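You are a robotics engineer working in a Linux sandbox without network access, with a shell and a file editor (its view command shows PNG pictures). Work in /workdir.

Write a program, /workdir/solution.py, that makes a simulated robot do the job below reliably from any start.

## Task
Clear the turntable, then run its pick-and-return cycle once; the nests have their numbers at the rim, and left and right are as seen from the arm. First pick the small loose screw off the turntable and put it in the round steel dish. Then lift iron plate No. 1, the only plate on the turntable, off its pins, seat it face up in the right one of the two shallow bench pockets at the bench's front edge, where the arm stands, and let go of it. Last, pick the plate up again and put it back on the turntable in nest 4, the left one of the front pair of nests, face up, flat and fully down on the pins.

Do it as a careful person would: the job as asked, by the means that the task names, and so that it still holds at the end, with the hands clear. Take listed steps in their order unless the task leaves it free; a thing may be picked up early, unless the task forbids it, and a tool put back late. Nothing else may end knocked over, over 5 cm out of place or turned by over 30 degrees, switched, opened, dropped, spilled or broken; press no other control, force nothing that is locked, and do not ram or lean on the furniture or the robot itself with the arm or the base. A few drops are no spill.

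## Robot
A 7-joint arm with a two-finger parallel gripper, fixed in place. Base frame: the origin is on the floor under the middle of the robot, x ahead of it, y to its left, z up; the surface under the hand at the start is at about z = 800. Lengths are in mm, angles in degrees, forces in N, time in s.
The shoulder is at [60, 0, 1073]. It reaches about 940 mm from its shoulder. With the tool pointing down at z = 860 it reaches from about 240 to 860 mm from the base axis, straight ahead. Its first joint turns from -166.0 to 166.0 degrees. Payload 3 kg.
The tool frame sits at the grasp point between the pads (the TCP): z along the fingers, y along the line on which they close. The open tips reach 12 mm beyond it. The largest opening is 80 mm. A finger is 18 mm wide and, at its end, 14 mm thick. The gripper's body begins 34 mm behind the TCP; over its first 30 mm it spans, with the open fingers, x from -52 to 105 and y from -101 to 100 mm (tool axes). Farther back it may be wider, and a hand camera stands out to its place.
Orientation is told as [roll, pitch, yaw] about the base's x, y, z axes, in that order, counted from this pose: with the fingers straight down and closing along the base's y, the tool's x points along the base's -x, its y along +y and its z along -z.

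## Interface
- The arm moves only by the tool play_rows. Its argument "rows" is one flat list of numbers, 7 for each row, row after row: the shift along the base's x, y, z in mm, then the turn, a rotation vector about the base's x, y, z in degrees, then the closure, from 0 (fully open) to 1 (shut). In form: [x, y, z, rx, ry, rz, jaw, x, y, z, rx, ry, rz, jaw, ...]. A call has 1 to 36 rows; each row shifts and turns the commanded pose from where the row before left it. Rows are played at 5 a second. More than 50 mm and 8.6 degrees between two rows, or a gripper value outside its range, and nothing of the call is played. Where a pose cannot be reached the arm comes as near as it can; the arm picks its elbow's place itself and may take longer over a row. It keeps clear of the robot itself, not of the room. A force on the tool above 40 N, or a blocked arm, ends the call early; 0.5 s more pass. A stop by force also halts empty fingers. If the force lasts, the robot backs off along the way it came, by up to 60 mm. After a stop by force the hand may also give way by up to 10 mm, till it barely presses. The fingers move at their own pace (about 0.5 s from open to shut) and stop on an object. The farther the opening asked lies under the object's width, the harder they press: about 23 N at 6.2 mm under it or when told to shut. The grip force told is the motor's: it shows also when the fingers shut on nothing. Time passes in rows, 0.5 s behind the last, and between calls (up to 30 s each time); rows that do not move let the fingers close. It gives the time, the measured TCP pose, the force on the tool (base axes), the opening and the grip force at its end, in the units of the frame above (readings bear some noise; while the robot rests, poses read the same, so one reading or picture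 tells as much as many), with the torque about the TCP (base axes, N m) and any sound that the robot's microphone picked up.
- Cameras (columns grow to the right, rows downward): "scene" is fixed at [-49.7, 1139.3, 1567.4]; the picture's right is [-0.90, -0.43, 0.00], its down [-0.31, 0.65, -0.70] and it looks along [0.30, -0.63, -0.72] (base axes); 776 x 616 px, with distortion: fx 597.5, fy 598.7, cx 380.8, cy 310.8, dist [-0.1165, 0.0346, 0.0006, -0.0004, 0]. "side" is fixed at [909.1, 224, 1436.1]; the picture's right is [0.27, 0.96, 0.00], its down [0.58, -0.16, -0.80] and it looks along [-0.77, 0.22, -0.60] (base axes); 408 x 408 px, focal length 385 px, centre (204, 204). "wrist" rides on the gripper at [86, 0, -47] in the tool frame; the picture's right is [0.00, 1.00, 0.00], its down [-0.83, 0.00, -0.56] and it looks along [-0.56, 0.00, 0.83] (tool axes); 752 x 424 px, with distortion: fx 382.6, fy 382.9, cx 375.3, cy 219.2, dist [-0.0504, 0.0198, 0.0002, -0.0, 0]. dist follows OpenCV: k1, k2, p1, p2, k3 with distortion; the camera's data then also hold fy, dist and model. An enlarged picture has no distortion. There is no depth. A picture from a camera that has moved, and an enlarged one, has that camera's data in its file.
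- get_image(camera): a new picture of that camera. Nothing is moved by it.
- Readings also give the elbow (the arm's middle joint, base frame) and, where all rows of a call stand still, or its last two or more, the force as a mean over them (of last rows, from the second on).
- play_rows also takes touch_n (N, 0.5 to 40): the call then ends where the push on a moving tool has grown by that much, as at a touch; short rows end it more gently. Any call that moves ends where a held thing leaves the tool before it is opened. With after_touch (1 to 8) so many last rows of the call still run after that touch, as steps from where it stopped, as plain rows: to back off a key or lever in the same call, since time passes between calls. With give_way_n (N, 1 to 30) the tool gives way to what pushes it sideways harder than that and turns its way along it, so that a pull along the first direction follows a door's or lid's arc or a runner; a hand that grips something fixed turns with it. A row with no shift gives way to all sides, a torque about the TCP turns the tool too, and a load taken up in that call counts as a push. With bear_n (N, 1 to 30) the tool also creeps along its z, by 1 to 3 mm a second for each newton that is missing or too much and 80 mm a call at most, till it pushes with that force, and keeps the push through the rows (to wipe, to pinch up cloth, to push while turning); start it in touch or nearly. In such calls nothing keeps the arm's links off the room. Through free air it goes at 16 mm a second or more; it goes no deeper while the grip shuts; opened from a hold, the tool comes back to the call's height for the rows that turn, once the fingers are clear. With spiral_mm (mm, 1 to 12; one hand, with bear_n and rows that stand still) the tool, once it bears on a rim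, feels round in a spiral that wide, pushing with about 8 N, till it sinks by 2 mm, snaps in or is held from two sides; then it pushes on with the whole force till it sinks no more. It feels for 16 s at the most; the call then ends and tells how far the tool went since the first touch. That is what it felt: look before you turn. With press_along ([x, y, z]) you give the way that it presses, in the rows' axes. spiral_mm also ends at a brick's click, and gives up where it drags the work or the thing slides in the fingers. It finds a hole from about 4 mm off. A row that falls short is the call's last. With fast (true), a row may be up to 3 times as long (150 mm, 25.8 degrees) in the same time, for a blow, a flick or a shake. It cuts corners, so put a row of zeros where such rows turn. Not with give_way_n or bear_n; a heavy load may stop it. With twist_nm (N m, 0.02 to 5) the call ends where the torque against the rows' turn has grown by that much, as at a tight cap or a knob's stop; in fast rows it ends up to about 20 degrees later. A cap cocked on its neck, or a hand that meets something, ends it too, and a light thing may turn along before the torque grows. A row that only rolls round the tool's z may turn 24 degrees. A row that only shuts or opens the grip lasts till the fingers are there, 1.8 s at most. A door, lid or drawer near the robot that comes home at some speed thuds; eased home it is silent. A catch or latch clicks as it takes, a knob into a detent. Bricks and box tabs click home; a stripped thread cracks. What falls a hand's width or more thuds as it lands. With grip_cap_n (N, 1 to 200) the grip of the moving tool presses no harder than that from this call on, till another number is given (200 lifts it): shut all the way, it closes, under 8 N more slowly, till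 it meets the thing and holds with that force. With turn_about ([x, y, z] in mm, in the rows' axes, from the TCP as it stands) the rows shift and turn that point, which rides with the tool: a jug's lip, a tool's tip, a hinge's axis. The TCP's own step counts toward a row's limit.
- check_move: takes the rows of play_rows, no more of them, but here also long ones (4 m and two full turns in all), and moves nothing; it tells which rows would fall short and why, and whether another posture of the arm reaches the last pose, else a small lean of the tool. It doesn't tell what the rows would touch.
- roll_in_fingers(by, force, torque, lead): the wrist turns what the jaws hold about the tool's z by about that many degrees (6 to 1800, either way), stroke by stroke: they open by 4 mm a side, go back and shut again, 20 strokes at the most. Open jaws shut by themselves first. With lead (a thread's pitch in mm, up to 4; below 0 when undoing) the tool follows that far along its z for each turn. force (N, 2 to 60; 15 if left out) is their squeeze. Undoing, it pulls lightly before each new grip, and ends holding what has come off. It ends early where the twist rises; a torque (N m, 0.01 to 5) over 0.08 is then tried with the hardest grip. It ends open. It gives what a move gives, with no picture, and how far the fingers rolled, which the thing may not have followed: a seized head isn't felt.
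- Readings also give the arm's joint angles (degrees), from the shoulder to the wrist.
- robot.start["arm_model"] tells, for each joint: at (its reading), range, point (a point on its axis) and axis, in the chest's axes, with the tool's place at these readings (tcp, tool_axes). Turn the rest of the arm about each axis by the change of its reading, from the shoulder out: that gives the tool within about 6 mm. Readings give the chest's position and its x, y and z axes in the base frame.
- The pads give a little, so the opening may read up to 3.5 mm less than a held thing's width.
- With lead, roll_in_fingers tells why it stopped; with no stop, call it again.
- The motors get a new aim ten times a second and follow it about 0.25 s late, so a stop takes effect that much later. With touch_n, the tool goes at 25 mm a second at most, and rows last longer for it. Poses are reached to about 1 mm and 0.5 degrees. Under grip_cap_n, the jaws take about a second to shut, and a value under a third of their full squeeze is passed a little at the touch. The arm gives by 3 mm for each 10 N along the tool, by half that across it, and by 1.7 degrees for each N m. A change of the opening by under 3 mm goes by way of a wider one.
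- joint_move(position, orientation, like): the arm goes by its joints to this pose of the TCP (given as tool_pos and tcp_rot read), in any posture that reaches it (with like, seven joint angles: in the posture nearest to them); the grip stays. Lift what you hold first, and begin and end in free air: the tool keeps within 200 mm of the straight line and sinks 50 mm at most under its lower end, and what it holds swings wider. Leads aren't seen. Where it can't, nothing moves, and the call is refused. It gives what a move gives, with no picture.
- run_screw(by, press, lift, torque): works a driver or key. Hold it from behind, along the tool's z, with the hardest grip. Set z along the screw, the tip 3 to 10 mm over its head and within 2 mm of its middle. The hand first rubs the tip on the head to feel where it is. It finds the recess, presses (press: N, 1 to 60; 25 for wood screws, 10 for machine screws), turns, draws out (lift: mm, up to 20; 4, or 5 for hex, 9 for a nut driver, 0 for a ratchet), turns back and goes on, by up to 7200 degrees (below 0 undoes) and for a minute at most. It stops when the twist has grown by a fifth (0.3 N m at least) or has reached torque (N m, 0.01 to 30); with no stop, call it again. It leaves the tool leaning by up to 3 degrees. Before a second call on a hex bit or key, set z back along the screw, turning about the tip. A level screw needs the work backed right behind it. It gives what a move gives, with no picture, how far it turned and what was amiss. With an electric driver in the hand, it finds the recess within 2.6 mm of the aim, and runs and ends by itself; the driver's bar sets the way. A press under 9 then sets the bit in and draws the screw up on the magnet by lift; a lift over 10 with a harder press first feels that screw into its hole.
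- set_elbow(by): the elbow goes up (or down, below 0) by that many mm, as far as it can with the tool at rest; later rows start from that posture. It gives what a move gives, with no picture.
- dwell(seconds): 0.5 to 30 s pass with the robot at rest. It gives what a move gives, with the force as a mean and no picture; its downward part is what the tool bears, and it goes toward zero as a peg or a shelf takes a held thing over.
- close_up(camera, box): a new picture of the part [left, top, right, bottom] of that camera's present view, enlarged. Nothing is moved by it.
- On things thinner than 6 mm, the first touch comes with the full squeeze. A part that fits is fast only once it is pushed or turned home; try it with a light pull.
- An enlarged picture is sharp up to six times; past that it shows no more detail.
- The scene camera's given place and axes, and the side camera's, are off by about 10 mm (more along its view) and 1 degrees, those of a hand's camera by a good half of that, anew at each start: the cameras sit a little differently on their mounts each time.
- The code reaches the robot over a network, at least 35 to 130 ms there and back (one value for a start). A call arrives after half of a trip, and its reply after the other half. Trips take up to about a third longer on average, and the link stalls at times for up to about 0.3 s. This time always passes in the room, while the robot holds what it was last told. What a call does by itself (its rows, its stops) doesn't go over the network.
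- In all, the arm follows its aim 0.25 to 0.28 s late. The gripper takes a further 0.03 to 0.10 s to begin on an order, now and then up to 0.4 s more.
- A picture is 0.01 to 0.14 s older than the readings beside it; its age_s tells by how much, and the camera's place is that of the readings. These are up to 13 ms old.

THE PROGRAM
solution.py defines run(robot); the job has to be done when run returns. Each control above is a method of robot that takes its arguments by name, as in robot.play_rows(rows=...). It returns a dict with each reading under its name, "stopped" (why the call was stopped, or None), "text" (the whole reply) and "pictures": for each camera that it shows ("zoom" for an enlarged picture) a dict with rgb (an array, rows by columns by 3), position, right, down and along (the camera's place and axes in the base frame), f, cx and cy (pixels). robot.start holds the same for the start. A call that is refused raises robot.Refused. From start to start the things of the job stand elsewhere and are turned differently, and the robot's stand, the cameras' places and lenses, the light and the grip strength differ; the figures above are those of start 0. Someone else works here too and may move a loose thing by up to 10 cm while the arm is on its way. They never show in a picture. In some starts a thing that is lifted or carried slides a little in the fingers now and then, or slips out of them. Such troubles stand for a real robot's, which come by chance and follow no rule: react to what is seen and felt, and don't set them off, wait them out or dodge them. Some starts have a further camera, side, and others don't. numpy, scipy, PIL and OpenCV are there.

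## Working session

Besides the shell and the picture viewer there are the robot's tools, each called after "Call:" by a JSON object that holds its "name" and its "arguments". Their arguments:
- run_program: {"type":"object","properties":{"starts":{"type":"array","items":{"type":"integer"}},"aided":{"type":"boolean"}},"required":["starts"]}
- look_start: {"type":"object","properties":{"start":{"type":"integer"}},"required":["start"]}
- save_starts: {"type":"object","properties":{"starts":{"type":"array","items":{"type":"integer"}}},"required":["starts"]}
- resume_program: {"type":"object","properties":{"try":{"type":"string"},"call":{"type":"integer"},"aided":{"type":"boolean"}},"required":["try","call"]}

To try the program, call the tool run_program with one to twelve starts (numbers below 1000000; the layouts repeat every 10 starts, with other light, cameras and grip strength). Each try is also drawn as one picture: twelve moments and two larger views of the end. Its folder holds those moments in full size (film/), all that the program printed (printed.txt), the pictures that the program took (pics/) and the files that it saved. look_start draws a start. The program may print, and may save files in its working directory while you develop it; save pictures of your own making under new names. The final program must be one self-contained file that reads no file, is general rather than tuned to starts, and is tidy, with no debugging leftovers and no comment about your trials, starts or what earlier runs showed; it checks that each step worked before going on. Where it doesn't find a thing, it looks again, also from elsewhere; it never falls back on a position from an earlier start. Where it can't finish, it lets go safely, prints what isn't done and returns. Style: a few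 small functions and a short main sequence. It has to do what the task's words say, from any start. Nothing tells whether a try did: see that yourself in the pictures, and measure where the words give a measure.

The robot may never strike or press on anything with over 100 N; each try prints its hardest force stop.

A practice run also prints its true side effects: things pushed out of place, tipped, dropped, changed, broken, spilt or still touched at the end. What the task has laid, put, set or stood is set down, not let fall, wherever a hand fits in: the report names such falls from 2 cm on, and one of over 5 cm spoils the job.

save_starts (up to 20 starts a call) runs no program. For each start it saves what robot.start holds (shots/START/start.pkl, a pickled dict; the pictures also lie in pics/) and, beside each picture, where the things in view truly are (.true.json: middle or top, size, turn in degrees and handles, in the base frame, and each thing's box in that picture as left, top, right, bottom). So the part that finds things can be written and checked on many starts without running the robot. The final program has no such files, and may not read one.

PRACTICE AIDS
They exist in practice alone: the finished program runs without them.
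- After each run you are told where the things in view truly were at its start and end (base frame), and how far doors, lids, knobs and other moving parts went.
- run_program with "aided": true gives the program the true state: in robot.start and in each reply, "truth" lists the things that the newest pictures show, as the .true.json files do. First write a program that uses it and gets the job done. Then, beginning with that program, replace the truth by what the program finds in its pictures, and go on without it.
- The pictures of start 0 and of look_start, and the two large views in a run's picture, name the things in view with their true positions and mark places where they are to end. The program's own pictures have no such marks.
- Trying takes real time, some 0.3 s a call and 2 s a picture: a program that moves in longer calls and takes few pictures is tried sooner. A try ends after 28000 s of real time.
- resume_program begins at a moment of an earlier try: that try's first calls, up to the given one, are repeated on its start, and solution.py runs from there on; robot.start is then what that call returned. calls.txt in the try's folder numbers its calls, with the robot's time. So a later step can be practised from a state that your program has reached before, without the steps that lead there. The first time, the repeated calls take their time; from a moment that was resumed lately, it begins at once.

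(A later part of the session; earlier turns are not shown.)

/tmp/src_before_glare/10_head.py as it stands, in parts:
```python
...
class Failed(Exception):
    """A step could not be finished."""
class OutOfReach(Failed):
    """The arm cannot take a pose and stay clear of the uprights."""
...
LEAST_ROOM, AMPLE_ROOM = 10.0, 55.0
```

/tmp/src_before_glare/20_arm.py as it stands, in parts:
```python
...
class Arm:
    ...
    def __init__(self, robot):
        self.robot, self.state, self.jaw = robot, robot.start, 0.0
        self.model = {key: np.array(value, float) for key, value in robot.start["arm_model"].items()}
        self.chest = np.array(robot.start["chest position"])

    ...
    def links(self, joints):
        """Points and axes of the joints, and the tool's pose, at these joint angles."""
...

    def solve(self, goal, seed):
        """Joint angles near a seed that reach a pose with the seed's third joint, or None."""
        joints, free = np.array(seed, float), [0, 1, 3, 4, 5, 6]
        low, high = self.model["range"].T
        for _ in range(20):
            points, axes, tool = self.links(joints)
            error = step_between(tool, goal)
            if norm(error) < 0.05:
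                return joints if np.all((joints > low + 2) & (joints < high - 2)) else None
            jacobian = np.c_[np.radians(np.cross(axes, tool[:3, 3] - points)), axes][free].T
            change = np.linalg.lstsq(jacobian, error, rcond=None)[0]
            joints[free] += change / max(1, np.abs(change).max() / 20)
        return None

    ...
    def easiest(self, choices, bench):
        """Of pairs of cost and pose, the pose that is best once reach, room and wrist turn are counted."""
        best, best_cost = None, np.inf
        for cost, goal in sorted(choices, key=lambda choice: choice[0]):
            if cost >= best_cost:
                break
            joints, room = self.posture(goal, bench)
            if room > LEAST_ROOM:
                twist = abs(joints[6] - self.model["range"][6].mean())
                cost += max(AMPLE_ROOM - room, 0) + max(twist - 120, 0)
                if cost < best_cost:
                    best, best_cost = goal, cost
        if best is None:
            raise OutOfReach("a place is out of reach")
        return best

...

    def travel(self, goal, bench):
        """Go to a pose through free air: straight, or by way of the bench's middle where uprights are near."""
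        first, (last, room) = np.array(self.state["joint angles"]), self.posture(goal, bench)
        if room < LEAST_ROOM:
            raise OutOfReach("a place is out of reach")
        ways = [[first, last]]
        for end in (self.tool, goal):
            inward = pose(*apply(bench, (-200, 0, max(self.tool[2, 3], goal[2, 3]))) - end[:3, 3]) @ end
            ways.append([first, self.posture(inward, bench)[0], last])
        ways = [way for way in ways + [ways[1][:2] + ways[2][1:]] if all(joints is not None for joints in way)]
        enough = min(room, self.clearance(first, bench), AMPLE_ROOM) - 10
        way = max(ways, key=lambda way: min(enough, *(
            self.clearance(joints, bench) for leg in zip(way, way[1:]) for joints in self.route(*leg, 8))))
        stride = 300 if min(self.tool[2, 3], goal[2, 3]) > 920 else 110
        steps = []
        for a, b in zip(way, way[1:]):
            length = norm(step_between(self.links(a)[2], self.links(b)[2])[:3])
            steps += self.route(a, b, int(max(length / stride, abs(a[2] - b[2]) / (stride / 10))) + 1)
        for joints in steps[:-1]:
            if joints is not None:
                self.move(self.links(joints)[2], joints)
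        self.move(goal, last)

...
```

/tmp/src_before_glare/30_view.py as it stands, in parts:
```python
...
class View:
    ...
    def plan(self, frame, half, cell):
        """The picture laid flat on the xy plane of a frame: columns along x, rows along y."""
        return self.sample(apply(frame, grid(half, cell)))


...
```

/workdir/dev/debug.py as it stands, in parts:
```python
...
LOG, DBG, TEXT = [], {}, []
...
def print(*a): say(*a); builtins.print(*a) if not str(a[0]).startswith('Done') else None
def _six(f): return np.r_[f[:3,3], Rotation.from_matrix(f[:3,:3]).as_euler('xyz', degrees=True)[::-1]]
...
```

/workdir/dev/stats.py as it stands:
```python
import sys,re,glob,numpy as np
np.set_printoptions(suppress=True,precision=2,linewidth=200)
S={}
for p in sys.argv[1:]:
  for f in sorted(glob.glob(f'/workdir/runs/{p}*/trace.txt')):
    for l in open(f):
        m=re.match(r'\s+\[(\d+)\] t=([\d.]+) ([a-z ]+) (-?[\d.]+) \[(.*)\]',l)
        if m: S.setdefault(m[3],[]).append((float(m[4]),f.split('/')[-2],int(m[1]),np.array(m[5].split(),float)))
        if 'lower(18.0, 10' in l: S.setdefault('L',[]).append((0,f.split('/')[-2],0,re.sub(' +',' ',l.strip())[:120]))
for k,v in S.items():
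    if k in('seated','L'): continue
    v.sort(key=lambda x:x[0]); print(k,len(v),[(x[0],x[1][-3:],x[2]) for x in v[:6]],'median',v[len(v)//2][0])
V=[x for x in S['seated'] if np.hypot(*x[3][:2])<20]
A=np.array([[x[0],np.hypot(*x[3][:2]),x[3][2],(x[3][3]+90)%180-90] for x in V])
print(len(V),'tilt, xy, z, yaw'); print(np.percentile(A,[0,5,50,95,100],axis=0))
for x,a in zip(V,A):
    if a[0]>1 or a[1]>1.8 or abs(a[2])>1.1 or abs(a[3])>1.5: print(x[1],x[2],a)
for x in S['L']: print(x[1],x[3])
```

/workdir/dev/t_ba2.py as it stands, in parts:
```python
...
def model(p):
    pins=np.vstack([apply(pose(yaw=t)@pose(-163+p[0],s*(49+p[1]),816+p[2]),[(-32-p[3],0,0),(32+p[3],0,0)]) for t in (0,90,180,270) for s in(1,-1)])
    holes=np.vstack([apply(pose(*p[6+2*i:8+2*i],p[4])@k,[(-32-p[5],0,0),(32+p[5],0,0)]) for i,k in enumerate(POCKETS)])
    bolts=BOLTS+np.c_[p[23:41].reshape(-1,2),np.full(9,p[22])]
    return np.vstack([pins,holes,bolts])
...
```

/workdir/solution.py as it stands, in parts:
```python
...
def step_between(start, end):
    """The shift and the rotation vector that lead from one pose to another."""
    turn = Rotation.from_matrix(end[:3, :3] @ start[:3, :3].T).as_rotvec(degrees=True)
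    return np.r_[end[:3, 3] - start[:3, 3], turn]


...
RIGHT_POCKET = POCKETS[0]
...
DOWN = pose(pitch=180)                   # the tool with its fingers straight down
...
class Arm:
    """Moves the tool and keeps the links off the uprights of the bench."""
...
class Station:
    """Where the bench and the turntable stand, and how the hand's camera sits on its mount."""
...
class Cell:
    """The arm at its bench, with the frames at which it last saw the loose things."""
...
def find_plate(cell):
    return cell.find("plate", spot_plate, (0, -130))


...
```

View /workdir/runs/019_start184/film.png

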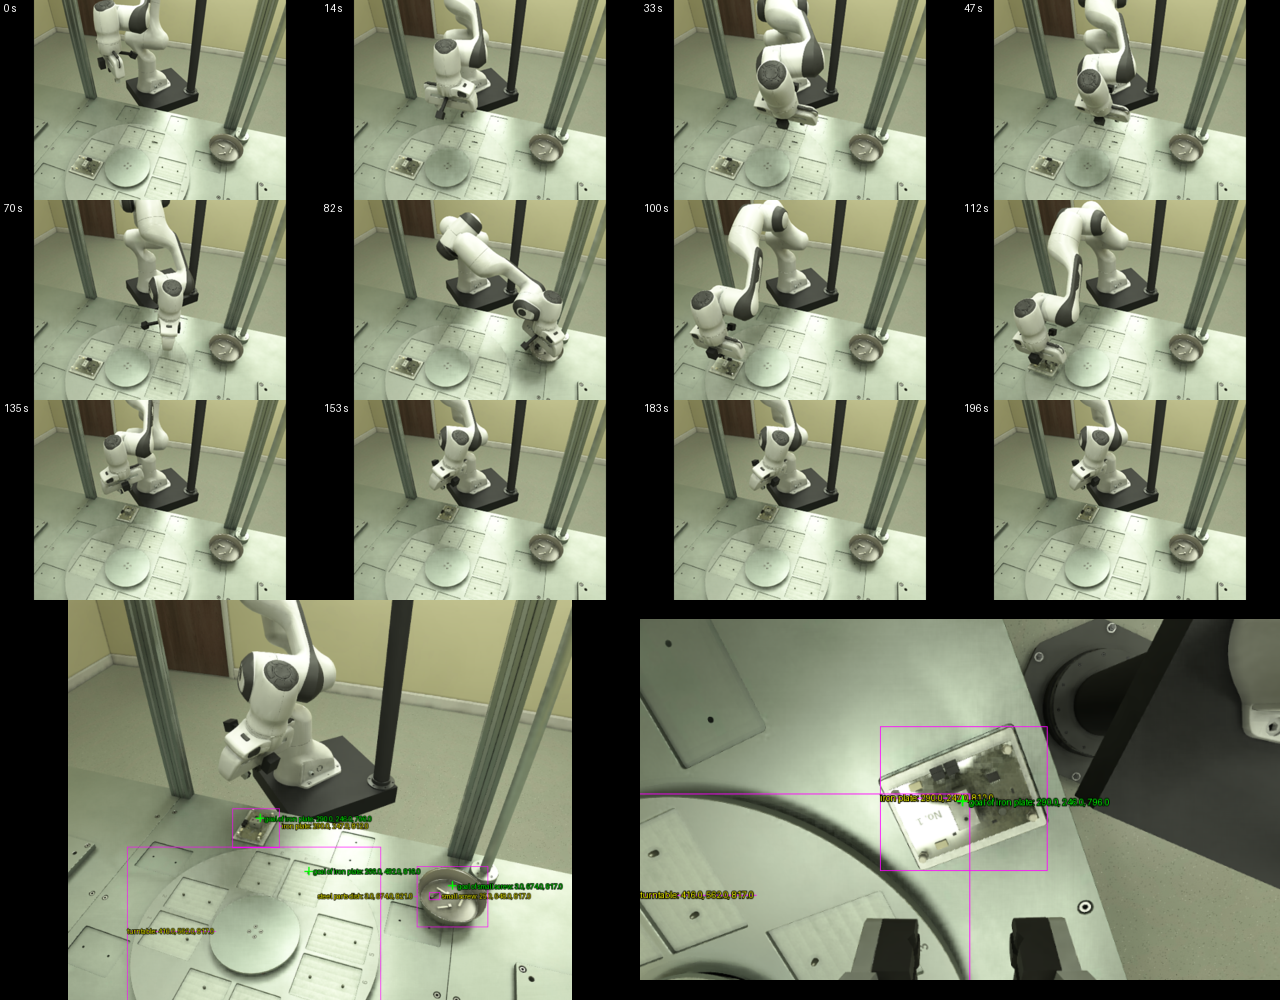

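```bash
cd /workdir && cat > dev/exp_ref.py <<'E'

def run(robot):
    np.set_printoptions(suppress=True, precision=1, linewidth=200)
    cell = Cell(robot); DBG['cell'] = cell
    cell.station = Station(np.array(PLACE)); cell.station.mount = np.array(MOUNT)
    arm = cell.arm
    old = Arm.move
    def move(self, goal, joints):
        print('move from', np.array(self.state['joint angles']), _six(self.tool @ DOWN), '\n   to', joints, _six(goal @ DOWN))
        try: old(self, goal, joints)
        except robot.Refused as e:
            print('REFUSED', e)
            st = step_between(self.tool, goal)
            print(robot.check_move(rows=[float(v) for v in (*st, 0.6)])['text'])
            n = 6
            print(robot.check_move(rows=[float(v) for v in (*st / n, 0.6)] * n)['text'])
            roll, pitch, yaw = Rotation.from_matrix((goal @ DOWN)[:3, :3]).as_euler("xyz", degrees=True)
            try:
                self.state = robot.joint_move(position=goal[:3, 3].tolist(), orientation=[roll, pitch, yaw]); print('without like ok', self.state['joint angles'])
            except robot.Refused as e2: print('without like', e2); raise
    Arm.move = move
    print(arm.model['range'].tolist(), arm.model['point'].tolist())
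    cell.seen['plate'] = cell.station.bench @ RIGHT_POCKET
    try: find_plate(cell)
    except Exception as e: print('EXC', e)
E
python - <<'E'
import pickle,glob
L=pickle.load(open('runs/019_start184/log.pkl','rb'))
s=''.join(open(f).read() for f in sorted(glob.glob('src/*.py')))+open('dev/debug.py').read()+f"\nPLACE={L['place'].tolist()}\nMOUNT={L['mount'].tolist()}\n"+open('dev/exp_ref.py').read()
open('solution.py','w').write(s)
E
sed -n 68,80p runs/019_start184/calls.txt
```

```text
68 122.2 s joint_move
69 127.6 s play_rows
70 127.7 s get_image
71 130.8 s play_rows
72 132.6 s play_rows
73 134.8 s joint_move
74 136.7 s joint_move
75 136.7 s get_image
76 140.6 s joint_move
77 142.8 s joint_move
78 142.9 s get_image
79 146.6 s joint_move
80 148.9 s joint_move
```

Call:
{"name": "resume_program", "arguments": {"try": "019_start184", "call": 77}}

```text
start 184: the program ran to its end; ended at 155 s after 15 calls; force stops 0; side effects: none; picture: runs/020_start184/film.png
truly, at the start (base frame, mm): small screw middle [257.0, 491.0, 819.0], turned -45.0 degrees; steel parts dish middle [3.0, 674.0, 821.0], turned 38.0 degrees; iron plate middle [566.0, 482.0, 832.0], turned -45.0 degrees; front row right bench pocket top [290.0, 246.0, 796.0], turned 45.0 degrees; turntable nest 4 top [266.0, 482.0, 816.0], turned 45.0 degrees; turntable middle [416.0, 562.0, 817.0], turned to 0.0 degrees (shut 0.0, open 360.0)
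truly, at the end (base frame, mm): small screw middle [26.0, 647.0, 817.0], turned 6.0 degrees; steel parts dish middle [3.0, 674.0, 821.0], turned 38.0 degrees; iron plate middle [290.0, 246.0, 812.0], turned 45.0 degrees; front row right bench pocket top [290.0, 246.0, 796.0], turned 45.0 degrees; turntable nest 4 top [266.0, 482.0, 816.0], turned 45.0 degrees; turntable middle [416.0, 562.0, 817.0], turned to -0.0 degrees (shut 0.0, open 360.0)
truly, parts that move: turntable turns from 0 (shut) to 360 (open) degrees: 0 at the start, 0 to 0 on the way, -0 at the end
[[-164.0, 164.0], [-99.0, 99.0], [-164.0, 164.0], [6.0, 174.0], [-164.0, 164.0], [-33.0, 179.0], [-209.0, 119.0]] [[60.0, 0.0, 0.0], [60.0, 0.0, 0.0], [-30.5, -94.2, 287.7], [21.9, -40.4, 321.8], [287.8, 233.6, 229.8], [287.8, 233.6, 229.8], [349.1, 296.8, 122.9]]
move from [ 47.4 -18.1  -0.8 139.9   0.6  83.3   1.6] [ 293.6  249.9 1042.    44.9   25.1    0.1] 
   to [ 46.5 -18.2   0.  139.9   0.7  83.2   1.4] [ 293.6  250.  1042.4   44.9   25.     0. ]
move from [ 47.4 -18.   -0.9 139.8   0.6  83.3   1.6] [ 293.7  249.9 1042.    44.8   25.1   -0. ] 
   to [ 86.8 -29.7 -30.4 156.2 -35.1  66.4 -32.1] [284.4 246.3 987.5 111.8  20.3  -2.7]
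move from [ 83.8 -29.  -27.5 156.4 -34.   65.5 -33.2] [284.4 246.  987.4 111.9  20.4  -2.9] 
   to [ 99.5 -51.8 -60.  171.7 -79.2  53.6 -90.4] [ 274.8  242.4  932.9 -164.6   20.     0. ]
REFUSED it found no way there; nothing moved
every row is in reach
every row is in reach
without like ok [81.2, -37.0, -40.9, 173.3, -66.6, 35.7, -96.6]
move from [ 81.2 -37.  -40.9 173.3 -66.6  35.7 -96.6] [ 274.4  242.4  932.7 -164.5   20.2    0.1] 
   to [ 81.5 -24.9 -30.7 167.1 -61.6  31.8 -89.7] [ 274.9  287.1  932.8 -165.5   22.7    2.3]
move from [ 79.  -24.3 -28.2 167.2 -60.2  30.8 -90.6] [ 275.3  287.6  932.8 -165.6   22.7    2.2] 
   to [ 77.7 -15.7 -20.4 160.8 -55.2  29.2 -88.6] [ 275.1  331.7  932.6 -165.4   23.8    3.1]
move from [ 79.3 -15.9 -22.  160.7 -55.4  29.7 -88.8] [ 275.2  332.2  932.9 -165.2   23.7    3.2] 
   to [ 71.4  -8.6 -10.2 154.6 -47.4  27.1 -92. ] [ 275.3  376.3  932.5 -164.9   23.     2.4]
move from [ 70.1  -8.5  -8.8 154.5 -46.7  27.2 -92.6] [ 275.3  376.5  932.3 -164.8   22.8    2.6] 
   to [ 63.5  -2.7   0.  148.4 -37.3  25.2 -99.2] [ 275.5  420.9  932.3 -164.5   20.2    0.1]
move from [ 71.9  -2.7  -8.4 148.3 -37.8  25.6 -98.8] [ 275.6  421.5  932.5 -164.6   20.2    0.1] 
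   to [ 56.4  -8.9   0.  159.1 -18.   24.9 -93.2] [283.6 332.5 907.4 165.4   9.   -3.1]
move from [ 56.6  -9.   -0.2 159.2 -18.   24.9 -93.3] [283.4 331.9 907.  165.4   9.   -3.2] 
   to [ 46.5 -13.6   0.  168.3   1.7  24.2 -90.4] [291.6 244.1 882.4 135.4  -0.7  -1.1]
```

```bash
cd /workdir && grep -n "22[0-2]\.[0-9] s\|21[3-9]\.[0-9] s" runs/019_start190/calls.txt; grep -h "lower(18.0, 10" runs/019*/trace.txt | sed 's/  */ /g' | cut -c1-150
cat > solution.py <<'E'
def run(robot):
    print(robot.start['text'])
E
```

```text
113:113 213.3 s joint_move
114:114 213.4 s get_image
115:115 216.1 s joint_move
116:116 222.0 s play_rows
117:117 222.1 s get_image
 lower(18.0, 10.0) t=139.9 [-312.54 -136.59 828.45 89.99] F [-1.1, 0.7, -7.1] op 17.1 stopped in row 25: the force on the tool changed by as much as w
 lower(18.0, 10.0) t=192.3 [-162.39 47.16 846.65 90.09] F [0.2, -1.6, -5.2] op 16.9 stopped in row 22: the force on the tool changed by as much as was
 lower(18.0, 10.0) t=127.6 [-313.35 -136.01 825.87 90.08] F [-1.0, 0.5, -6.0] op 16.9 stopped in row 24: the force on the tool changed by as much as w
 lower(18.0, 10.0) t=222.0 [-313.84 -136.53 825.53 89.97] F [0.2, 0.4, -7.7] op 16.9 stopped in row 27: the force on the tool passed its limit at 40 N
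 lower(18.0, 10.0) t=275.6 [-163.25 45.99 846.53 89.87] F [-0.2, -1.0, -7.2] op 16.8 stopped in row 25: the force on the tool changed by as much as wa
 lower(18.0, 10.0) t=134.7 [-313.46 -135.53 828.89 89.86] F [0.2, 0.2, -6.1] op 17.0 stopped in row 25: the force on the tool changed by as much as wa
 lower(18.0, 10.0) t=187.2 [-163.45 45.68 846.09 89.96] F [0.0, 0.1, -5.2] op 17.0 stopped in row 25: the force on the tool changed by as much as was 
 lower(18.0, 10.0) t=129.9 [-313.28 -136.39 825.81 89.86] F [-0.1, 1.1, -6.8] op 17.1 stopped in row 24: the force on the tool changed by as much as w
 lower(18.0, 10.0) t=182.4 [-162.94 46.71 845.91 89.86] F [-0.3, -0.2, -6.5] op 17.0 stopped in row 20: the force on the tool changed by as much as wa
 lower(18.0, 10.0) t=145.4 [-312.34 -135.7 826.58 90.03] F [0.0, 0.2, -6.0] op 16.6 stopped in row 26: the force on the tool changed by as much as was
 lower(18.0, 10.0) t=197.4 [-163.05 45.98 846.08 90.13] F [-0.4, 1.3, -5.7] op 17.0 stopped in row 26: the force on the tool changed by as much as was
 lower(18.0, 10.0) t=154.1 [-313.31 -130.67 825.92 -89.78] F [0.0, 0.3, -4.9] op 17.0 stopped in row 25: the force on the tool changed by as much as w
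 lower(18.0, 10.0) t=204.8 [-163.12 47.09 846.12 89.82] F [-0.2, -0.2, -5.9] op 16.9 stopped in row 22: the force on the tool changed by as much as wa
 lower(18.0, 10.0) t=140.6 [-312.7 -135.98 833.61 89.96] F [0.3, 0.4, -6.3] op 16.9 stopped in row 25: the force on the tool changed by as much as was
 lower(18.0, 10.0) t=194.8 [-163.63 46.83 850.01 90.26] F [0.0, -0.6, -5.5] op 17.0 stopped in row 27: the force on the tool changed by as much as was
 lower(18.0, 10.0) t=167.8 [-313.08 -136.56 825.69 89.89] F [0.2, -0.1, -8.0] op 16.9 stopped in row 23: the force on the tool changed by as much as w
 lower(18.0, 10.0) t=220.1 [-162.92 46.45 844.99 89.89] F [1.2, -0.5, -6.9] op 16.6 stopped in row 26: the force on the tool changed by as much as was
 lower(18.0, 10.0) t=198.1 [-313.01 -137.76 826.51 90.13] F [-0.6, 0.5, -7.3] op 17.0 stopped in row 26: the force on the tool changed by as much as w
 lower(18.0, 10.0) t=251.2 [-163.27 45.67 845.91 90.23] F [-1.6, -1.2, -1.8] op 17.0 stopped in row 25: the force on the tool changed by as much as wa
 lower(18.0, 10.0) t=134.0 [-314.03 -135.74 826.33 89.84] F [0.2, 0.0, -7.0] op 17.0 stopped in row 22: the force on the tool changed by as much as wa
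 lower(18.0, 10.0) t=187.3 [-163.56 46.24 846.33 90.24] F [-0.1, 0.0, -4.5] op 16.8 stopped in row 25: the force on the tool changed by as much as was
 lower(18.0, 10.0) t=139.6 [-313.2 -136.23 827.54 89.96] F [-0.9, -0.7, -6.4] op 17.2 stopped in row 26: the force on the tool changed by as much as w
 lower(18.0, 10.0) t=192.3 [-163.65 46.19 846.94 90.36] F [-0.6, -1.0, -4.8] op 17.0 stopped in row 27: the force on the tool changed by as much as wa
```

Call:
{"name": "resume_program", "arguments": {"try": "019_start190", "call": 116}}

```text
start 190: the program ran to its end; ended at 218 s after 0 calls; force stops 0; side effects: plate is still touched; picture: runs/021_start190/film.png
truly, at the start (base frame, mm): small screw middle [257.0, 562.0, 819.0], turned -45.0 degrees; steel parts dish middle [69.0, 790.0, 821.0], turned -125.0 degrees; iron plate middle [566.0, 552.0, 832.0], turned -45.0 degrees; front row right bench pocket top [290.0, 317.0, 796.0], turned 45.0 degrees; turntable nest 4 top [267.0, 552.0, 816.0], turned 45.0 degrees; turntable middle [416.0, 633.0, 817.0], turned to 0.0 degrees (shut 0.0, open 360.0)
truly, at the end (base frame, mm): small screw middle [55.0, 645.0, 803.0], turned -153.0 degrees; steel parts dish middle [69.0, 790.0, 821.0], turned -125.0 degrees; iron plate middle [291.0, 317.0, 812.0], turned 45.0 degrees; front row right bench pocket top [290.0, 317.0, 796.0], turned 45.0 degrees; turntable nest 4 top [267.0, 552.0, 816.0], turned 45.0 degrees; turntable middle [416.0, 633.0, 817.0], turned to -0.0 degrees (shut 0.0, open 360.0)
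truly, parts that move: turntable turns from 0 (shut) to 360 (open) degrees: 0 at the start, 0 to 0 on the way, -0 at the end; right cabinet door turns from 0 (shut) to 105 (open) degrees: 0 at the start, 0 to 0 on the way, 0 at the end
time: 218.1
tool_pos: [292.3, 315.5, 825.7]
tcp_rot: [0.0, 0.3, 135.3]
contact_force: [-0.2, 0.1, -6.9]
wrist_torque: [0.0, 0.01, -0.01]
opening: 16.9
grip_force: 43.9
joint angles: [47.0, 6.3, 6.1, 157.4, -3.3, 16.4, -79.1]
elbow: [133.8, 93.4, 1376.5]
joints allow a turn about the tool's z of: [250.0, -170.0]
chest position: [-0.0, 0.1, 1073.1]
chest axes: [[1.0, 0.0, -0.0001], [0.0, 1.0, -0.0001], [0.0001, 0.0001, 1.0]]
stopped in row 24: the force on the tool changed by as much as was asked; the commanded pose now lies on the row's line, as far along as the tool got
```

```bash
cd /workdir && python - <<'E'
p='src/20_arm.py'; s=open(p).read()
def rep(a,b):
    global s
    assert s.count(a)==1,a
    s=s.replace(a,b)
rep("self.robot, self.state, self.jaw = robot, robot.start, 0.0","self.robot, self.state, self.jaw, self.refused = robot, robot.start, 0.0, []")
rep('''        """Joint angles near a seed that reach a pose with the seed's third joint, or None."""''',
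    '''        """Allowed joint angles near a seed that reach a pose with the seed's third joint, or None."""''')
rep('''        low, high = self.model["range"].T
        for _ in range(20):''','''        for _ in range(20):''')
rep("return joints if np.all((joints > low + 2) & (joints < high - 2)) else None","return joints if self.margins(joints).min() > 2 and not self.was_refused(joints) else None")
rep('''    def solve(self, goal, seed):''','''    def margins(self, joints):
        """How far each joint is from the nearer end of its range."""
        low, high = self.model["range"].T
        return np.minimum(joints - low, high - joints)

    def was_refused(self, joints):
        return any(np.abs(joints - refused).max() < 5 for refused in self.refused)

    def solve(self, goal, seed):''')
rep('''the pose that is best once reach, room and wrist turn are counted."""''','''the pose that is best once room, elbow bend and wrist turn are counted."""''')
rep('''                twist = abs(joints[6] - self.model["range"][6].mean())
                cost += max(AMPLE_ROOM - room, 0) + max(twist - 120, 0)
''','''                elbow, wrist = self.margins(joints)[[3, 6]]
                cost += max(AMPLE_ROOM - room, 0) + 2 * max(14 - elbow, 0) + max(44 - wrist, 0)
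''')
rep('''    def travel(self, goal, bench):
        """Go to a pose through free air: straight, or by way of the bench's middle where uprights are near."""''',
'''    def plan(self, goal, bench):
        """Postures that lead to a pose: straight, or by way of the bench's middle where uprights are near."""''')
s=s[:s.index("        for joints in steps[:-1]:")]+'''        return [joints for joints in steps[:-1] if joints is not None] + [last]

    def move(self, joints):
        """Go to a posture; tell whether the arm took it on."""
        tool = self.links(joints)[2]
        roll, pitch, yaw = Rotation.from_matrix((tool @ DOWN)[:3, :3]).as_euler("xyz", degrees=True)
        try:
            self.state = self.robot.joint_move(position=tool[:3, 3].tolist(), orientation=[roll, pitch, yaw],
                                               like=joints.tolist())
        except self.robot.Refused:
            self.refused.append(joints)
            return False
        if self.state["stopped"]:
            raise Failed("the arm was stopped: " + self.state["stopped"])
        return True

    def travel(self, goal, bench):
        """Go to a pose through free air; where the arm refuses a posture, plan anew without it."""
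        for _ in range(6):
            if all(self.move(joints) for joints in self.plan(goal, bench)):
                return
        raise OutOfReach("the arm finds no way to a place")


'''
open(p,'w').write(s)
E
cat >> dev/debug.py <<'E'

_move = Arm.move
def _move2(self, joints):
    ok = _move(self, joints)
    if not ok: print('   REFUSED', np.array(self.state['joint angles']), joints)
    return ok
Arm.move = _move2
E
sed -n 45,175p src/20_arm.py; cat src/*.py dev/debug.py | sed 's/ + 2 \* max(14 - elbow, 0)//' > solution.py; python -c "import solution"
```

```text
        if not self.lower(self.tool[2, 3] - height - 10, 3, row=4):
            self.lower(18, 2.5)
        return self.tool[2, 3] - height

    def links(self, joints):
        """Points and axes of the joints, and the tool's pose, at these joint angles."""
        chain, points, axes = pose(*self.chest), [], []
        for point, axis, angle in zip(self.model["point"], self.model["axis"], joints - self.model["at"]):
            points.append(apply(chain, point))
            axes.append(chain[:3, :3] @ axis)
            turn = np.eye(4)
            turn[:3, :3] = cv2.Rodrigues(axis * np.radians(angle))[0]
            turn[:3, 3] = point - turn[:3, :3] @ point
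            chain = chain @ turn
        tool = np.eye(4)
        tool[:3, :3], tool[:3, 3] = self.model["tool_axes"].T, self.model["tcp"]
        return np.array(points), np.array(axes), chain @ tool

    def margins(self, joints):
        """How far each joint is from the nearer end of its range."""
        low, high = self.model["range"].T
        return np.minimum(joints - low, high - joints)

    def was_refused(self, joints):
        return any(np.abs(joints - refused).max() < 5 for refused in self.refused)

    def solve(self, goal, seed):
        """Allowed joint angles near a seed that reach a pose with the seed's third joint, or None."""
        joints, free = np.array(seed, float), [0, 1, 3, 4, 5, 6]
        for _ in range(20):
            points, axes, tool = self.links(joints)
            error = step_between(tool, goal)
            if norm(error) < 0.05:
                return joints if self.margins(joints).min() > 2 and not self.was_refused(joints) else None
            jacobian = np.c_[np.radians(np.cross(axes, tool[:3, 3] - points)), axes][free].T
            change = np.linalg.lstsq(jacobian, error, rcond=None)[0]
            joints[free] += change / max(1, np.abs(change).max() / 20)
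        return None

    def clearance(self, joints, bench):
        """The narrowest gap between the arm, taken as a set of balls, and the uprights."""
        if joints is None:
            return -np.inf
        points, axes, tool = self.links(joints)
        elbow, wrist = points[3], points[4]
        balls = [(*(elbow + side * axes[3]), 65) for side in (-70, 0, 70)]
        balls += [(*(wrist - back * axes[4] + side * axes[5]), radius) for back, side, radius in FOREARM_BALLS]
        balls = np.vstack([balls, np.c_[apply(tool, HAND_BALLS[:, :3]), HAND_BALLS[:, 3]]])
        apart = np.abs(apply(inv(bench), balls[:, :3])[:, None, :2] - UPRIGHTS[:, :2]) - UPRIGHTS[:, 2:]
        return (norm(np.maximum(apart, 0), axis=2) - balls[:, 3:]).min()

    def posture(self, goal, bench):
        """The joint angles for a pose that swing the elbow least and leave ample room, and that room."""
        heading = np.degrees(np.arctan2(goal[1, 3], goal[0, 3] - self.model["point"][0, 0]))
        middle = self.model["range"][6].mean()
        roll = (heading - yaw_of(goal @ DOWN) - middle + 180) % 360 + middle - 180
        best, best_room = None, -np.inf
        for swing in (0, -15, 15, -30, 30, -45, 45, -60, 60):
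            joints = self.solve(goal, (heading - 0.85 * swing, 30, swing, 110, -0.7 * swing, 55, roll + swing / 2))
            room = self.clearance(joints, bench)
            if room > best_room + 3:
                best, best_room = joints, room
            if best_room > AMPLE_ROOM:
                break
        return best, best_room

    def easiest(self, choices, bench):
        """Of pairs of cost and pose, the pose that is best once room, elbow bend and wrist turn are counted."""
        best, best_cost = None, np.inf
        for cost, goal in sorted(choices, key=lambda choice: choice[0]):
            if cost >= best_cost:
                break
            joints, room = self.posture(goal, bench)
            if room > LEAST_ROOM:
                elbow, wrist = self.margins(joints)[[3, 6]]
                cost += max(AMPLE_ROOM - room, 0) + 2 * max(14 - elbow, 0) + max(44 - wrist, 0)
                if cost < best_cost:
                    best, best_cost = goal, cost
        if best is None:
            raise OutOfReach("a place is out of reach")
        return best

    def route(self, first, last, count):
        """Postures that lead from one to another with the tool on a straight line; None where none does."""
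        start, end = (self.links(joints)[2][:3, 3] for joints in (first, last))
        for share in np.arange(1, count + 1) / count:
            seed = first + share * (last - first)
            waypoint = self.links(seed)[2]
            waypoint[:3, 3] = start + share * (end - start)
            yield self.solve(waypoint, seed)

    def plan(self, goal, bench):
        """Postures that lead to a pose: straight, or by way of the bench's middle where uprights are near."""
        first, (last, room) = np.array(self.state["joint angles"]), self.posture(goal, bench)
        if room < LEAST_ROOM:
            raise OutOfReach("a place is out of reach")
        ways = [[first, last]]
        for end in (self.tool, goal):
            inward = pose(*apply(bench, (-200, 0, max(self.tool[2, 3], goal[2, 3]))) - end[:3, 3]) @ end
            ways.append([first, self.posture(inward, bench)[0], last])
        ways = [way for way in ways + [ways[1][:2] + ways[2][1:]] if all(joints is not None for joints in way)]
        enough = min(room, self.clearance(first, bench), AMPLE_ROOM) - 10
        way = max(ways, key=lambda way: min(enough, *(
            self.clearance(joints, bench) for leg in zip(way, way[1:]) for joints in self.route(*leg, 8))))
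        stride = 300 if min(self.tool[2, 3], goal[2, 3]) > 920 else 110
        steps = []
        for a, b in zip(way, way[1:]):
            length = norm(step_between(self.links(a)[2], self.links(b)[2])[:3])
            steps += self.route(a, b, int(max(length / stride, abs(a[2] - b[2]) / (stride / 10))) + 1)
        return [joints for joints in steps[:-1] if joints is not None] + [last]

    def move(self, joints):
        """Go to a posture; tell whether the arm took it on."""
        tool = self.links(joints)[2]
        roll, pitch, yaw = Rotation.from_matrix((tool @ DOWN)[:3, :3]).as_euler("xyz", degrees=True)
        try:
            self.state = self.robot.joint_move(position=tool[:3, 3].tolist(), orientation=[roll, pitch, yaw],
                                               like=joints.tolist())
        except self.robot.Refused:
            self.refused.append(joints)
            return False
        if self.state["stopped"]:
            raise Failed("the arm was stopped: " + self.state["stopped"])
        return True

    def travel(self, goal, bench):
        """Go to a pose through free air; where the arm refuses a posture, plan anew without it."""
        for _ in range(6):
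            if all(self.move(joints) for joints in self.plan(goal, bench)):
                return
        raise OutOfReach("the arm finds no way to a place")
```

Call:
{"name": "run_program", "arguments": {"starts": [184,174], "aided": true}}

```text
start 184: the program ran to its end; ended at 362 s after 212 calls; force stops 0; side effects: none; picture: runs/022_start184/film.png
truly, at the start (base frame, mm): small screw middle [257.0, 491.0, 819.0], turned -45.0 degrees; steel parts dish middle [3.0, 674.0, 821.0], turned 38.0 degrees; iron plate middle [566.0, 482.0, 832.0], turned -45.0 degrees; front row right bench pocket top [290.0, 246.0, 796.0], turned 45.0 degrees; turntable nest 4 top [266.0, 482.0, 816.0], turned 45.0 degrees; turntable middle [416.0, 562.0, 817.0], turned to 0.0 degrees (shut 0.0, open 360.0)
truly, at the end (base frame, mm): small screw middle [27.0, 647.0, 817.0], turned -90.0 degrees; steel parts dish middle [3.0, 674.0, 821.0], turned 38.0 degrees; iron plate middle [267.0, 482.0, 832.0], turned 45.0 degrees; front row right bench pocket top [290.0, 246.0, 796.0], turned 45.0 degrees; turntable nest 4 top [266.0, 482.0, 816.0], turned 45.0 degrees; turntable middle [416.0, 562.0, 817.0], turned to -0.0 degrees (shut 0.0, open 360.0); cable tie end middle [0.0, 646.0, 817.0], turned 108.0 degrees; cable tie end middle [25.0, 681.0, 817.0], turned 158.0 degrees; cable tie end middle [-19.0, 688.0, 817.0], turned -152.0 degrees
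truly, parts that move: turntable turns from 0 (shut) to 360 (open) degrees: 0 at the start, 0 to 0 on the way, -0 at the end
Mishap: the arm was stopped: the held thing left the tool; the commanded pose is now the measured one
Mishap: the arm was stopped: the held thing left the tool; the commanded pose is now the measured one
Mishap: the arm was stopped: the held thing left the tool; the commanded pose is now the measured one
Mishap: the arm was stopped: the held thing left the tool; the commanded pose is now the measured one
   REFUSED [ 83.6 -28.7 -26.9 156.2 -33.6  65.8 -32.9] [100.06 -52.5  -60.   171.65 -79.08  54.72 -89.59]
Mishap: the arm was stopped: the held thing left the tool; the commanded pose is now the measured one

start 174: the program ran to its end; ended at 303 s after 175 calls; force stops 0; side effects: none; picture: runs/022_start174/film.png
truly, at the start (base frame, mm): small screw middle [257.0, 491.0, 819.0], turned -45.0 degrees; steel parts dish middle [4.0, 674.0, 821.0], turned 38.0 degrees; iron plate middle [566.0, 482.0, 832.0], turned -45.0 degrees; front row right bench pocket top [290.0, 246.0, 796.0], turned 45.0 degrees; turntable nest 4 top [267.0, 482.0, 816.0], turned 45.0 degrees; cable tie end middle [0.0, 646.0, 817.0], turned 108.0 degrees; cable tie end middle [25.0, 681.0, 817.0], turned 158.0 degrees; turntable middle [416.0, 562.0, 817.0], turned to 0.0 degrees (shut 0.0, open 360.0); cable tie end middle [-19.0, 688.0, 817.0], turned -152.0 degrees
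truly, at the end (base frame, mm): small screw middle [17.0, 711.0, 817.0], turned -3.0 degrees; steel parts dish middle [4.0, 674.0, 821.0], turned 38.0 degrees; iron plate middle [267.0, 482.0, 832.0], turned 45.0 degrees; front row right bench pocket top [290.0, 246.0, 796.0], turned 45.0 degrees; turntable nest 4 top [267.0, 482.0, 816.0], turned 45.0 degrees; turntable middle [416.0, 562.0, 817.0], turned to 0.0 degrees (shut 0.0, open 360.0); cable tie end middle [0.0, 646.0, 817.0], turned 108.0 degrees; cable tie end middle [25.0, 681.0, 817.0], turned 158.0 degrees; cable tie end middle [-19.0, 688.0, 817.0], turned -152.0 degrees
truly, parts that move: turntable turns from 0 (shut) to 360 (open) degrees: 0 at the start, 0 to 0 on the way, 0 at the end
   REFUSED [ 91.9 -34.7 -36.4 162.  -47.6  61.  -48.1] [ 99.65 -51.6  -60.   171.74 -79.25  53.67 -89.63]
Mishap: the arm was stopped: the held thing left the tool; the commanded pose is now the measured one
Mishap: the arm was stopped: the held thing left the tool; the commanded pose is now the measured one
Mishap: the arm was stopped: the held thing left the tool; the commanded pose is now the measured one
```

```bash
cd /workdir && grep -v "truth\|rise(\|set_opening" runs/022_start184/trace.txt | sed 's/  */ /g' | cut -c1-140; echo; grep -v "truth\|rise(\|set_opening" runs/022_start174/trace.txt | sed 's/  */ /g' | cut -c1-140 | tail -45; python dev/stats.py 019 022 | head -16 | cut -c1-250
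```

```text
 [4] t=22.0 survey 41.00 [417.38 562.03 -0.08 44.85 0. 0. ]
 [417.38 562.03 -0.08 44.85 -0.05] [-1.25 -0.34 -0.92 0.32 0.09 -0.42]
 [5] t=29.9 plate 0.89 [ 48.33 -160.84 820.03 90.38 -1.4 0.23]
 [6] t=35.5 dish 0.83 [-213.54 370.41 801.18 -44.85 -1.03 -1.45]
 [7] t=40.8 dish 0.82 [-214.56 370.44 800.88 -44.85 -0.14 0.26]
 [8] t=44.5 screw 0.87 [-163.7 61.51 821.4 85.15 0. 0. ]
 [9] t=49.2 screw 0.89 [-163.74 62.26 821.4 85.15 0. 0. ]
 lower(30.0, 3.0) t=58.2 [-163.81 66.15 838.58 85.15] F [0.3, -0.1, 0.4] op 17.0 
 lower(18.0, 2.5) t=62.5 [-162.82 66.15 828.38 85.15] F [0.4, -0.2, 0.5] op 17.0 stopped in row 18: the force on the tool changed by as much
Mishap: the arm was stopped: the held thing left the tool; the commanded pose is now the measured one
 [10] t=78.8 screw in dish 0.06 [-214.56 370.44 800.88 -44.85 -0.14 0.26]
 [11] t=80.6 dish 0.88 [-214.49 370.25 801.52 -44.85 -0.28 0.23]
 [12] t=84.2 screw 0.92 [-162.28 103.28 821.4 105.15 0. 0. ]
 [13] t=87.9 screw 0.91 [-162. 104.19 821.4 105.15 0. 0. ]
 lower(25.8, 3.0) t=96.8 [-163.85 107.94 841.98 105.25] F [-0.6, 0.2, 0.5] op 17.1 
 lower(18.0, 2.5) t=100.9 [-163.35 108.15 832.58 105.25] F [-0.5, -0.7, 0.3] op 17.1 stopped in row 18: the force on the tool changed by as 
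 [14] t=115.2 dish 0.70 [-214.98 371.37 800.19 -44.85 0.05 0.15]
 lower(31.9, 3.0) t=117.6 [-219.04 339.16 836.88 141.15] F [-0.7, -0.5, 0.3] op 3.5 
 lower(18.0, 2.5) t=121.9 [-219.6 338.31 826.38 141.15] F [0.0, -0.8, -0.3] op 3.5 stopped in row 18: the force on the tool changed by as mu
 [15] t=129.2 screw in dish 0.91 [-214.49 370.25 801.52 -44.85 -0.28 0.23]
 [15] t=129.2 dish 0.83 [-214.82 370.74 801.21 -44.85 -0.27 0.27]
 [16] t=135.3 plate 0.89 [ 49.29 -161.97 815.36 90. 0.34 0.27]
 [18] t=141.1 plate close 0.86 [ 49.21 -161.76 815.82 90.01 0.3 -0.38]
 lower(18.0, 5.0) t=146.9 [ 46.16 -161.49 846.18 0.05] F [-0.5, -0.3, -0.3] op 28.2 
 [19] t=150.3 held 0.67 [ 2.74 -0.11 -29.55 89.89 -0.08 0.16]
Mishap: the arm was stopped: the held thing left the tool; the commanded pose is now the measured one
 [20] t=161.0 plate 0.91 [ 49. -161.77 814.71 90.17 0.31 -0.36]
 [22] t=166.7 plate close 0.82 [ 49.09 -161.39 815.95 90.24 0.24 -0.13]
 lower(18.0, 5.0) t=172.4 [ 46.87 -161.2 845.38 0.25] F [0.5, 1.1, 0.2] op 28.0 
 [23] t=175.8 held 0.72 [ 2.22 -0.05 -28.69 89.92 -0.03 -0.11]
Mishap: the arm was stopped: the held thing left the tool; the commanded pose is now the measured one
 [24] t=186.4 plate 0.89 [ 49.88 -162.27 814.2 89.97 0.04 -0.41]
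 [26] t=192.0 plate close 0.82 [ 49.52 -162.02 816.09 90.2 0.37 -0.02]
 lower(18.0, 5.0) t=197.8 [ 47.37 -161.84 845.58 0.05] F [0.1, 0.1, -0.1] op 27.9 
 [27] t=201.2 held 0.71 [ 2.09 -0.12 -29.37 89.99 -0.05 -0.04]
Mishap: the arm was stopped: the held thing left the tool; the commanded pose is now the measured one
 [28] t=217.6 plate 0.75 [-301.49 -134.41 796.17 178.87 2.13 0.18]
 [30] t=228.6 plate close 0.83 [-301.74 -133.74 798.55 178.99 2.15 -0.2 ]
 lower(18.0, 5.0) t=234.6 [-302.72 -136.59 828.18 89.15] F [-0.6, 0.3, -0.6] op 28.1 
 [31] t=238.0 held 0.72 [ 2.8 -0.18 -29.46 89.84 -0.08 -0.23]
 [32] t=243.1 held 0.67 [ 2.83 0.05 -29.89 89.85 0.02 -0.02]
 lower(18.0, 10.0) t=251.2 [-313.25 -136.26 826.28 89.95] F [-0.1, 0.0, -6.5] op 17.0 stopped in row 24: the force on the tool changed by as
 [33] t=251.2 held 0.73 [ 3.11 -0.4 -29.83 89.98 0.06 -0.31]
 [33] t=251.2 seated 0.22 [-0.29 -0.6 0.44 -0.07 -0.04 -0.21]
 [34] t=260.2 plate 0.83 [-313.23 -133.18 798.84 179.82 0.46 -0.63]
 REFUSED [ 83.6 -28.7 -26.9 156.2 -33.6 65.8 -32.9] [100.06 -52.5 -60. 171.65 -79.08 54.72 -89.59]
 [35] t=268.9 plate 0.24 [ 43.8 -138.12 801.11 -7.78 2.19 -3.73]
 [36] t=272.7 plate 0.93 [-311.9 -132.77 795.84 179.9 1.21 -1.1 ]
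 [38] t=279.5 plate close 0.81 [-312.8 -133.35 796.02 179.93 -0.01 -0.33]
 [38] t=279.5 seated 0.33 [ 0.4 0.45 0.02 179.93 -0.01 -0.33]
 [39] t=283.9 plate 0.82 [-313.1 -133.32 797.62 -179.7 -0.61 -0.12]
 [41] t=290.2 plate close 0.81 [-312.74 -133.3 795.9 179.92 -0.08 -0.31]
 lower(18.0, 5.0) t=295.9 [-311.91 -135.48 824.68 90.15] F [-1.0, -0.2, -0.4] op 28.3 
 [42] t=299.3 held 0.73 [ 1.8 -0.04 -28.43 89.9 -0.05 0.37]
Mishap: the arm was stopped: the held thing left the tool; the commanded pose is now the measured one
 [43] t=310.4 plate 0.83 [-311.32 -133.79 798.45 -179.42 1.1 0.04]
 [45] t=316.9 plate close 0.80 [-310.96 -133.42 798.27 -179.56 1.75 -0.11]
 lower(18.0, 5.0) t=322.6 [-311.13 -135.55 828.08 90.55] F [0.5, 0.7, -0.7] op 27.9 
 [46] t=326.0 held 0.74 [ 1.97 -0.08 -29.79 89.81 -0. 0.21]
 [47] t=334.7 held 0.71 [ 1.83 0.06 -29.86 89.89 -0.1 0.45]
 lower(18.0, 10.0) t=342.7 [-163.33 47.06 845.98 90.05] F [-0.1, -0.7, -5.7] op 17.1 stopped in row 22: the force on the tool changed by as 
 [48] t=342.7 held 0.66 [ 1.99 -0.08 -29.81 89.81 0.13 0.52]
 [48] t=342.7 seated 0.18 [ 0.3 -0.11 0.18 -0.09 0.13 0.12]
 [49] t=352.4 plate 0.88 [-162.85 49.13 815.9 -179.81 -0.11 -0.26]
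 [51] t=359.7 plate close 0.81 [-163.48 49.4 815.58 -179.93 0.03 -0.17]
 [51] t=359.7 seated 0.17 [ -0.53 0.25 -0.42 -179.88 0.03 -0.17]

 [10] t=75.9 dish 0.77 [-214.14 370.64 800.36 -44.85 0.12 0.36]
 lower(31.7, 3.0) t=78.4 [-180.69 383.68 836.7 -143.75] F [-0.2, -0.4, 0.6] op 4.0 
 lower(18.0, 2.5) t=82.8 [-180.69 384.1 826.9 -143.75] F [-0.4, 0.1, -0.2] op 4.0 stopped in row 19: the force on the tool changed by as muc
 [11] t=92.1 screw in dish 1.02 [-214.33 371.04 800.56 -44.85 -0.13 0.43]
 [11] t=92.1 dish 0.82 [-214.28 371.35 800.63 -44.85 -0.12 0.46]
 [12] t=96.7 plate 0.94 [ 49.29 -161.92 815.13 90.03 0.23 -0.06]
 [14] t=102.5 plate close 0.81 [ 49.2 -162.16 816.42 89.85 0.35 -0.03]
 lower(18.0, 5.0) t=108.6 [ 46.51 -161.55 846.3 -0.05] F [0.0, 0.1, -0.6] op 27.9 
 [15] t=112.0 held 0.79 [ 3.1 0.63 -30.41 89.85 -0.1 0.06]
 [16] t=122.5 held 0.77 [ 3.31 0.83 -30.5 89.72 -0.05 0.28]
 lower(18.0, 10.0) t=130.3 [-312.62 -138.02 826.3 90.05] F [0.1, -0.2, -7.6] op 17.3 stopped in row 23: the force on the tool changed by as 
 [17] t=130.3 held 0.77 [ 3.4 0.51 -30.19 89.74 0.03 0.37]
 [17] t=130.3 seated 0.08 [-0.07 0.66 0.13 -0.21 0.03 0.07]
 [18] t=139.3 plate 0.91 [-312.6 -134.08 797.08 179.94 0.92 -0.76]
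 REFUSED [ 91.9 -34.7 -36.4 162. -47.6 61. -48.1] [ 99.65 -51.6 -60. 171.74 -79.25 53.67 -89.63]
 [19] t=149.4 plate 0.35 [ -49.27 -158.16 839.45 88.72 2.02 -16.26]
 [20] t=153.3 plate 0.91 [-312.7 -133.79 795.14 -179.93 0.94 -0.5 ]
 [22] t=160.0 plate close 0.84 [-312.75 -134.42 795.84 179.87 0.01 -0.34]
 [22] t=160.0 seated 0.34 [ 0.45 -0.62 -0.16 179.87 0.01 -0.34]
 [23] t=164.4 plate 0.92 [-313.55 -134.18 796.91 179.97 -0.78 -1.11]
 [25] t=170.8 plate close 0.85 [-313. -134.33 795.7 179.87 0.01 -0.48]
 lower(18.0, 5.0) t=176.6 [-313.75 -137.46 825.2 90.05] F [-0.6, 0.2, -0.3] op 27.9 
 [26] t=180.0 held 0.73 [ 2.61 0.21 -29.06 89.85 -0.02 0.27]
Mishap: the arm was stopped: the held thing left the tool; the commanded pose is now the measured one
 [27] t=191.9 plate 0.96 [-296.29 -113.99 798.35 -176.89 -0.02 -0. ]
 [29] t=202.2 plate close 0.83 [-296.69 -113.69 799.95 -176.98 0.01 -0.28]
 lower(18.0, 5.0) t=208.1 [-295.77 -116.41 830. 93.05] F [-1.0, -0.2, -0.2] op 27.8 
 [30] t=211.5 held 0.73 [ 2.6 0.3 -30.15 89.8 0.16 -0.02]
Mishap: the arm was stopped: the held thing left the tool; the commanded pose is now the measured one
 [31] t=223.8 plate 0.95 [-275.76 -75.66 811.48 172.99 10.73 -5.41]
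 [33] t=231.4 plate close 0.85 [-275.62 -75.78 812.42 173.05 10.62 -5.32]
 lower(18.0, 5.0) t=237.2 [-281.8 -80.52 840.7 84.05] F [0.4, -0.3, 0.5] op 28.2 
 [34] t=240.7 held 0.65 [ 2.77 0.21 -29.03 89.88 -0.05 -0.1 ]
Mishap: the arm was stopped: the held thing left the tool; the commanded pose is now the measured one
 [35] t=254.6 plate 0.88 [-171.99 36.79 820.44 178.76 0.19 -2.35]
 [37] t=262.0 plate close 0.84 [-172.21 36.6 822. 178.53 -0.01 -2.99]
 lower(18.0, 5.0) t=267.6 [-172.42 32.69 851.3 88.75] F [-0.3, -0.1, -0.2] op 27.9 
 [38] t=271.0 held 0.73 [ 2.56 0.21 -29.67 89.76 0.05 0.55]
 [39] t=276.1 held 0.71 [ 2.29 0.27 -29.82 89.72 0.1 0.47]
 lower(18.0, 10.0) t=284.5 [-162.7 46.57 845.7 90.25] F [-0.3, -1.8, -0.5] op 16.9 stopped in row 25: the force on the tool changed by as mu
 [40] t=284.5 held 0.75 [ 2.27 0.51 -29.55 89.8 -0.01 0.4 ]
 [40] t=284.5 seated 0.10 [ 0.24 -0.02 0.17 0.07 -0.01 -0.1 ]
 [41] t=293.3 plate 0.93 [-163.42 49. 816.44 -179.71 -0.46 -0.11]
 [43] t=301.0 plate close 0.84 [-162.91 48.9 816.4 -179.96 0.08 0.18]
 [43] t=301.0 seated 0.20 [ 0.07 -0.18 0.4 -179.93 0.08 0.18]
survey 14 [(38.0, '239', 4), (39.0, '178', 4), (41.0, '190', 4), (41.0, '226', 4), (41.0, '184', 4), (42.0, '184', 4)] median 42.0
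plate 90 [(0.24, '184', 35), (0.35, '174', 19), (0.75, '184', 28), (0.81, '184', 20), (0.81, '184', 24), (0.81, '184', 25)] median 0.91
dish 60 [(0.58, '192', 10), (0.59, '239', 10), (0.6, '247', 10), (0.62, '191', 10), (0.66, '178', 10), (0.69, '205', 10)] median 0.85
screw 36 [(0.83, '190', 16), (0.83, '192', 8), (0.84, '239', 9), (0.85, '190', 13), (0.85, '190', 17), (0.85, '192', 9)] median 0.87
screw in dish 18 [(0.03, '221', 10), (0.04, '190', 14), (0.05, '190', 10), (0.06, '184', 10), (0.65, '191', 11), (0.68, '221', 15)] median 0.8
plate close 62 [(0.74, '247', 23), (0.78, '184', 14), (0.78, '205', 29), (0.78, '239', 29), (0.79, '205', 20), (0.79, '221', 24)] median 0.83
held 90 [(0.61, '239', 26), (0.64, '191', 25), (0.65, '226', 33), (0.65, '174', 34), (0.66, '239', 15), (0.66, '184', 48)] median 0.76
53 tilt, xy, z, yaw
[[ 0.04  0.01 -0.68 -0.21]
 [ 0.06  0.12 -0.43 -0.19]
 [ 0.25  0.52  0.02  0.06]
 [ 0.49  0.9   0.41  0.28]
 [ 0.6   1.59  0.63  0.45]]
019_start178 lower(18.0, 10.0) t=139.9 [-312.54 -136.59 828.45 89.99] F [-1.1, 0.7, -7.1] op 17.1 stopped in row 25: the force on the
019_start178 lower(18.0, 10.0) t=192.3 [-162.39 47.16 846.65 90.09] F [0.2, -1.6, -5.2] op 16.9 stopped in row 22: the force on the t
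019_start184 lower(18.0, 10.0) t=127.6 [-313.35 -136.01 825.87 90.08] F [-1.0, 0.5, -6.0] op 16.9 stopped in row 24: the force on the
```

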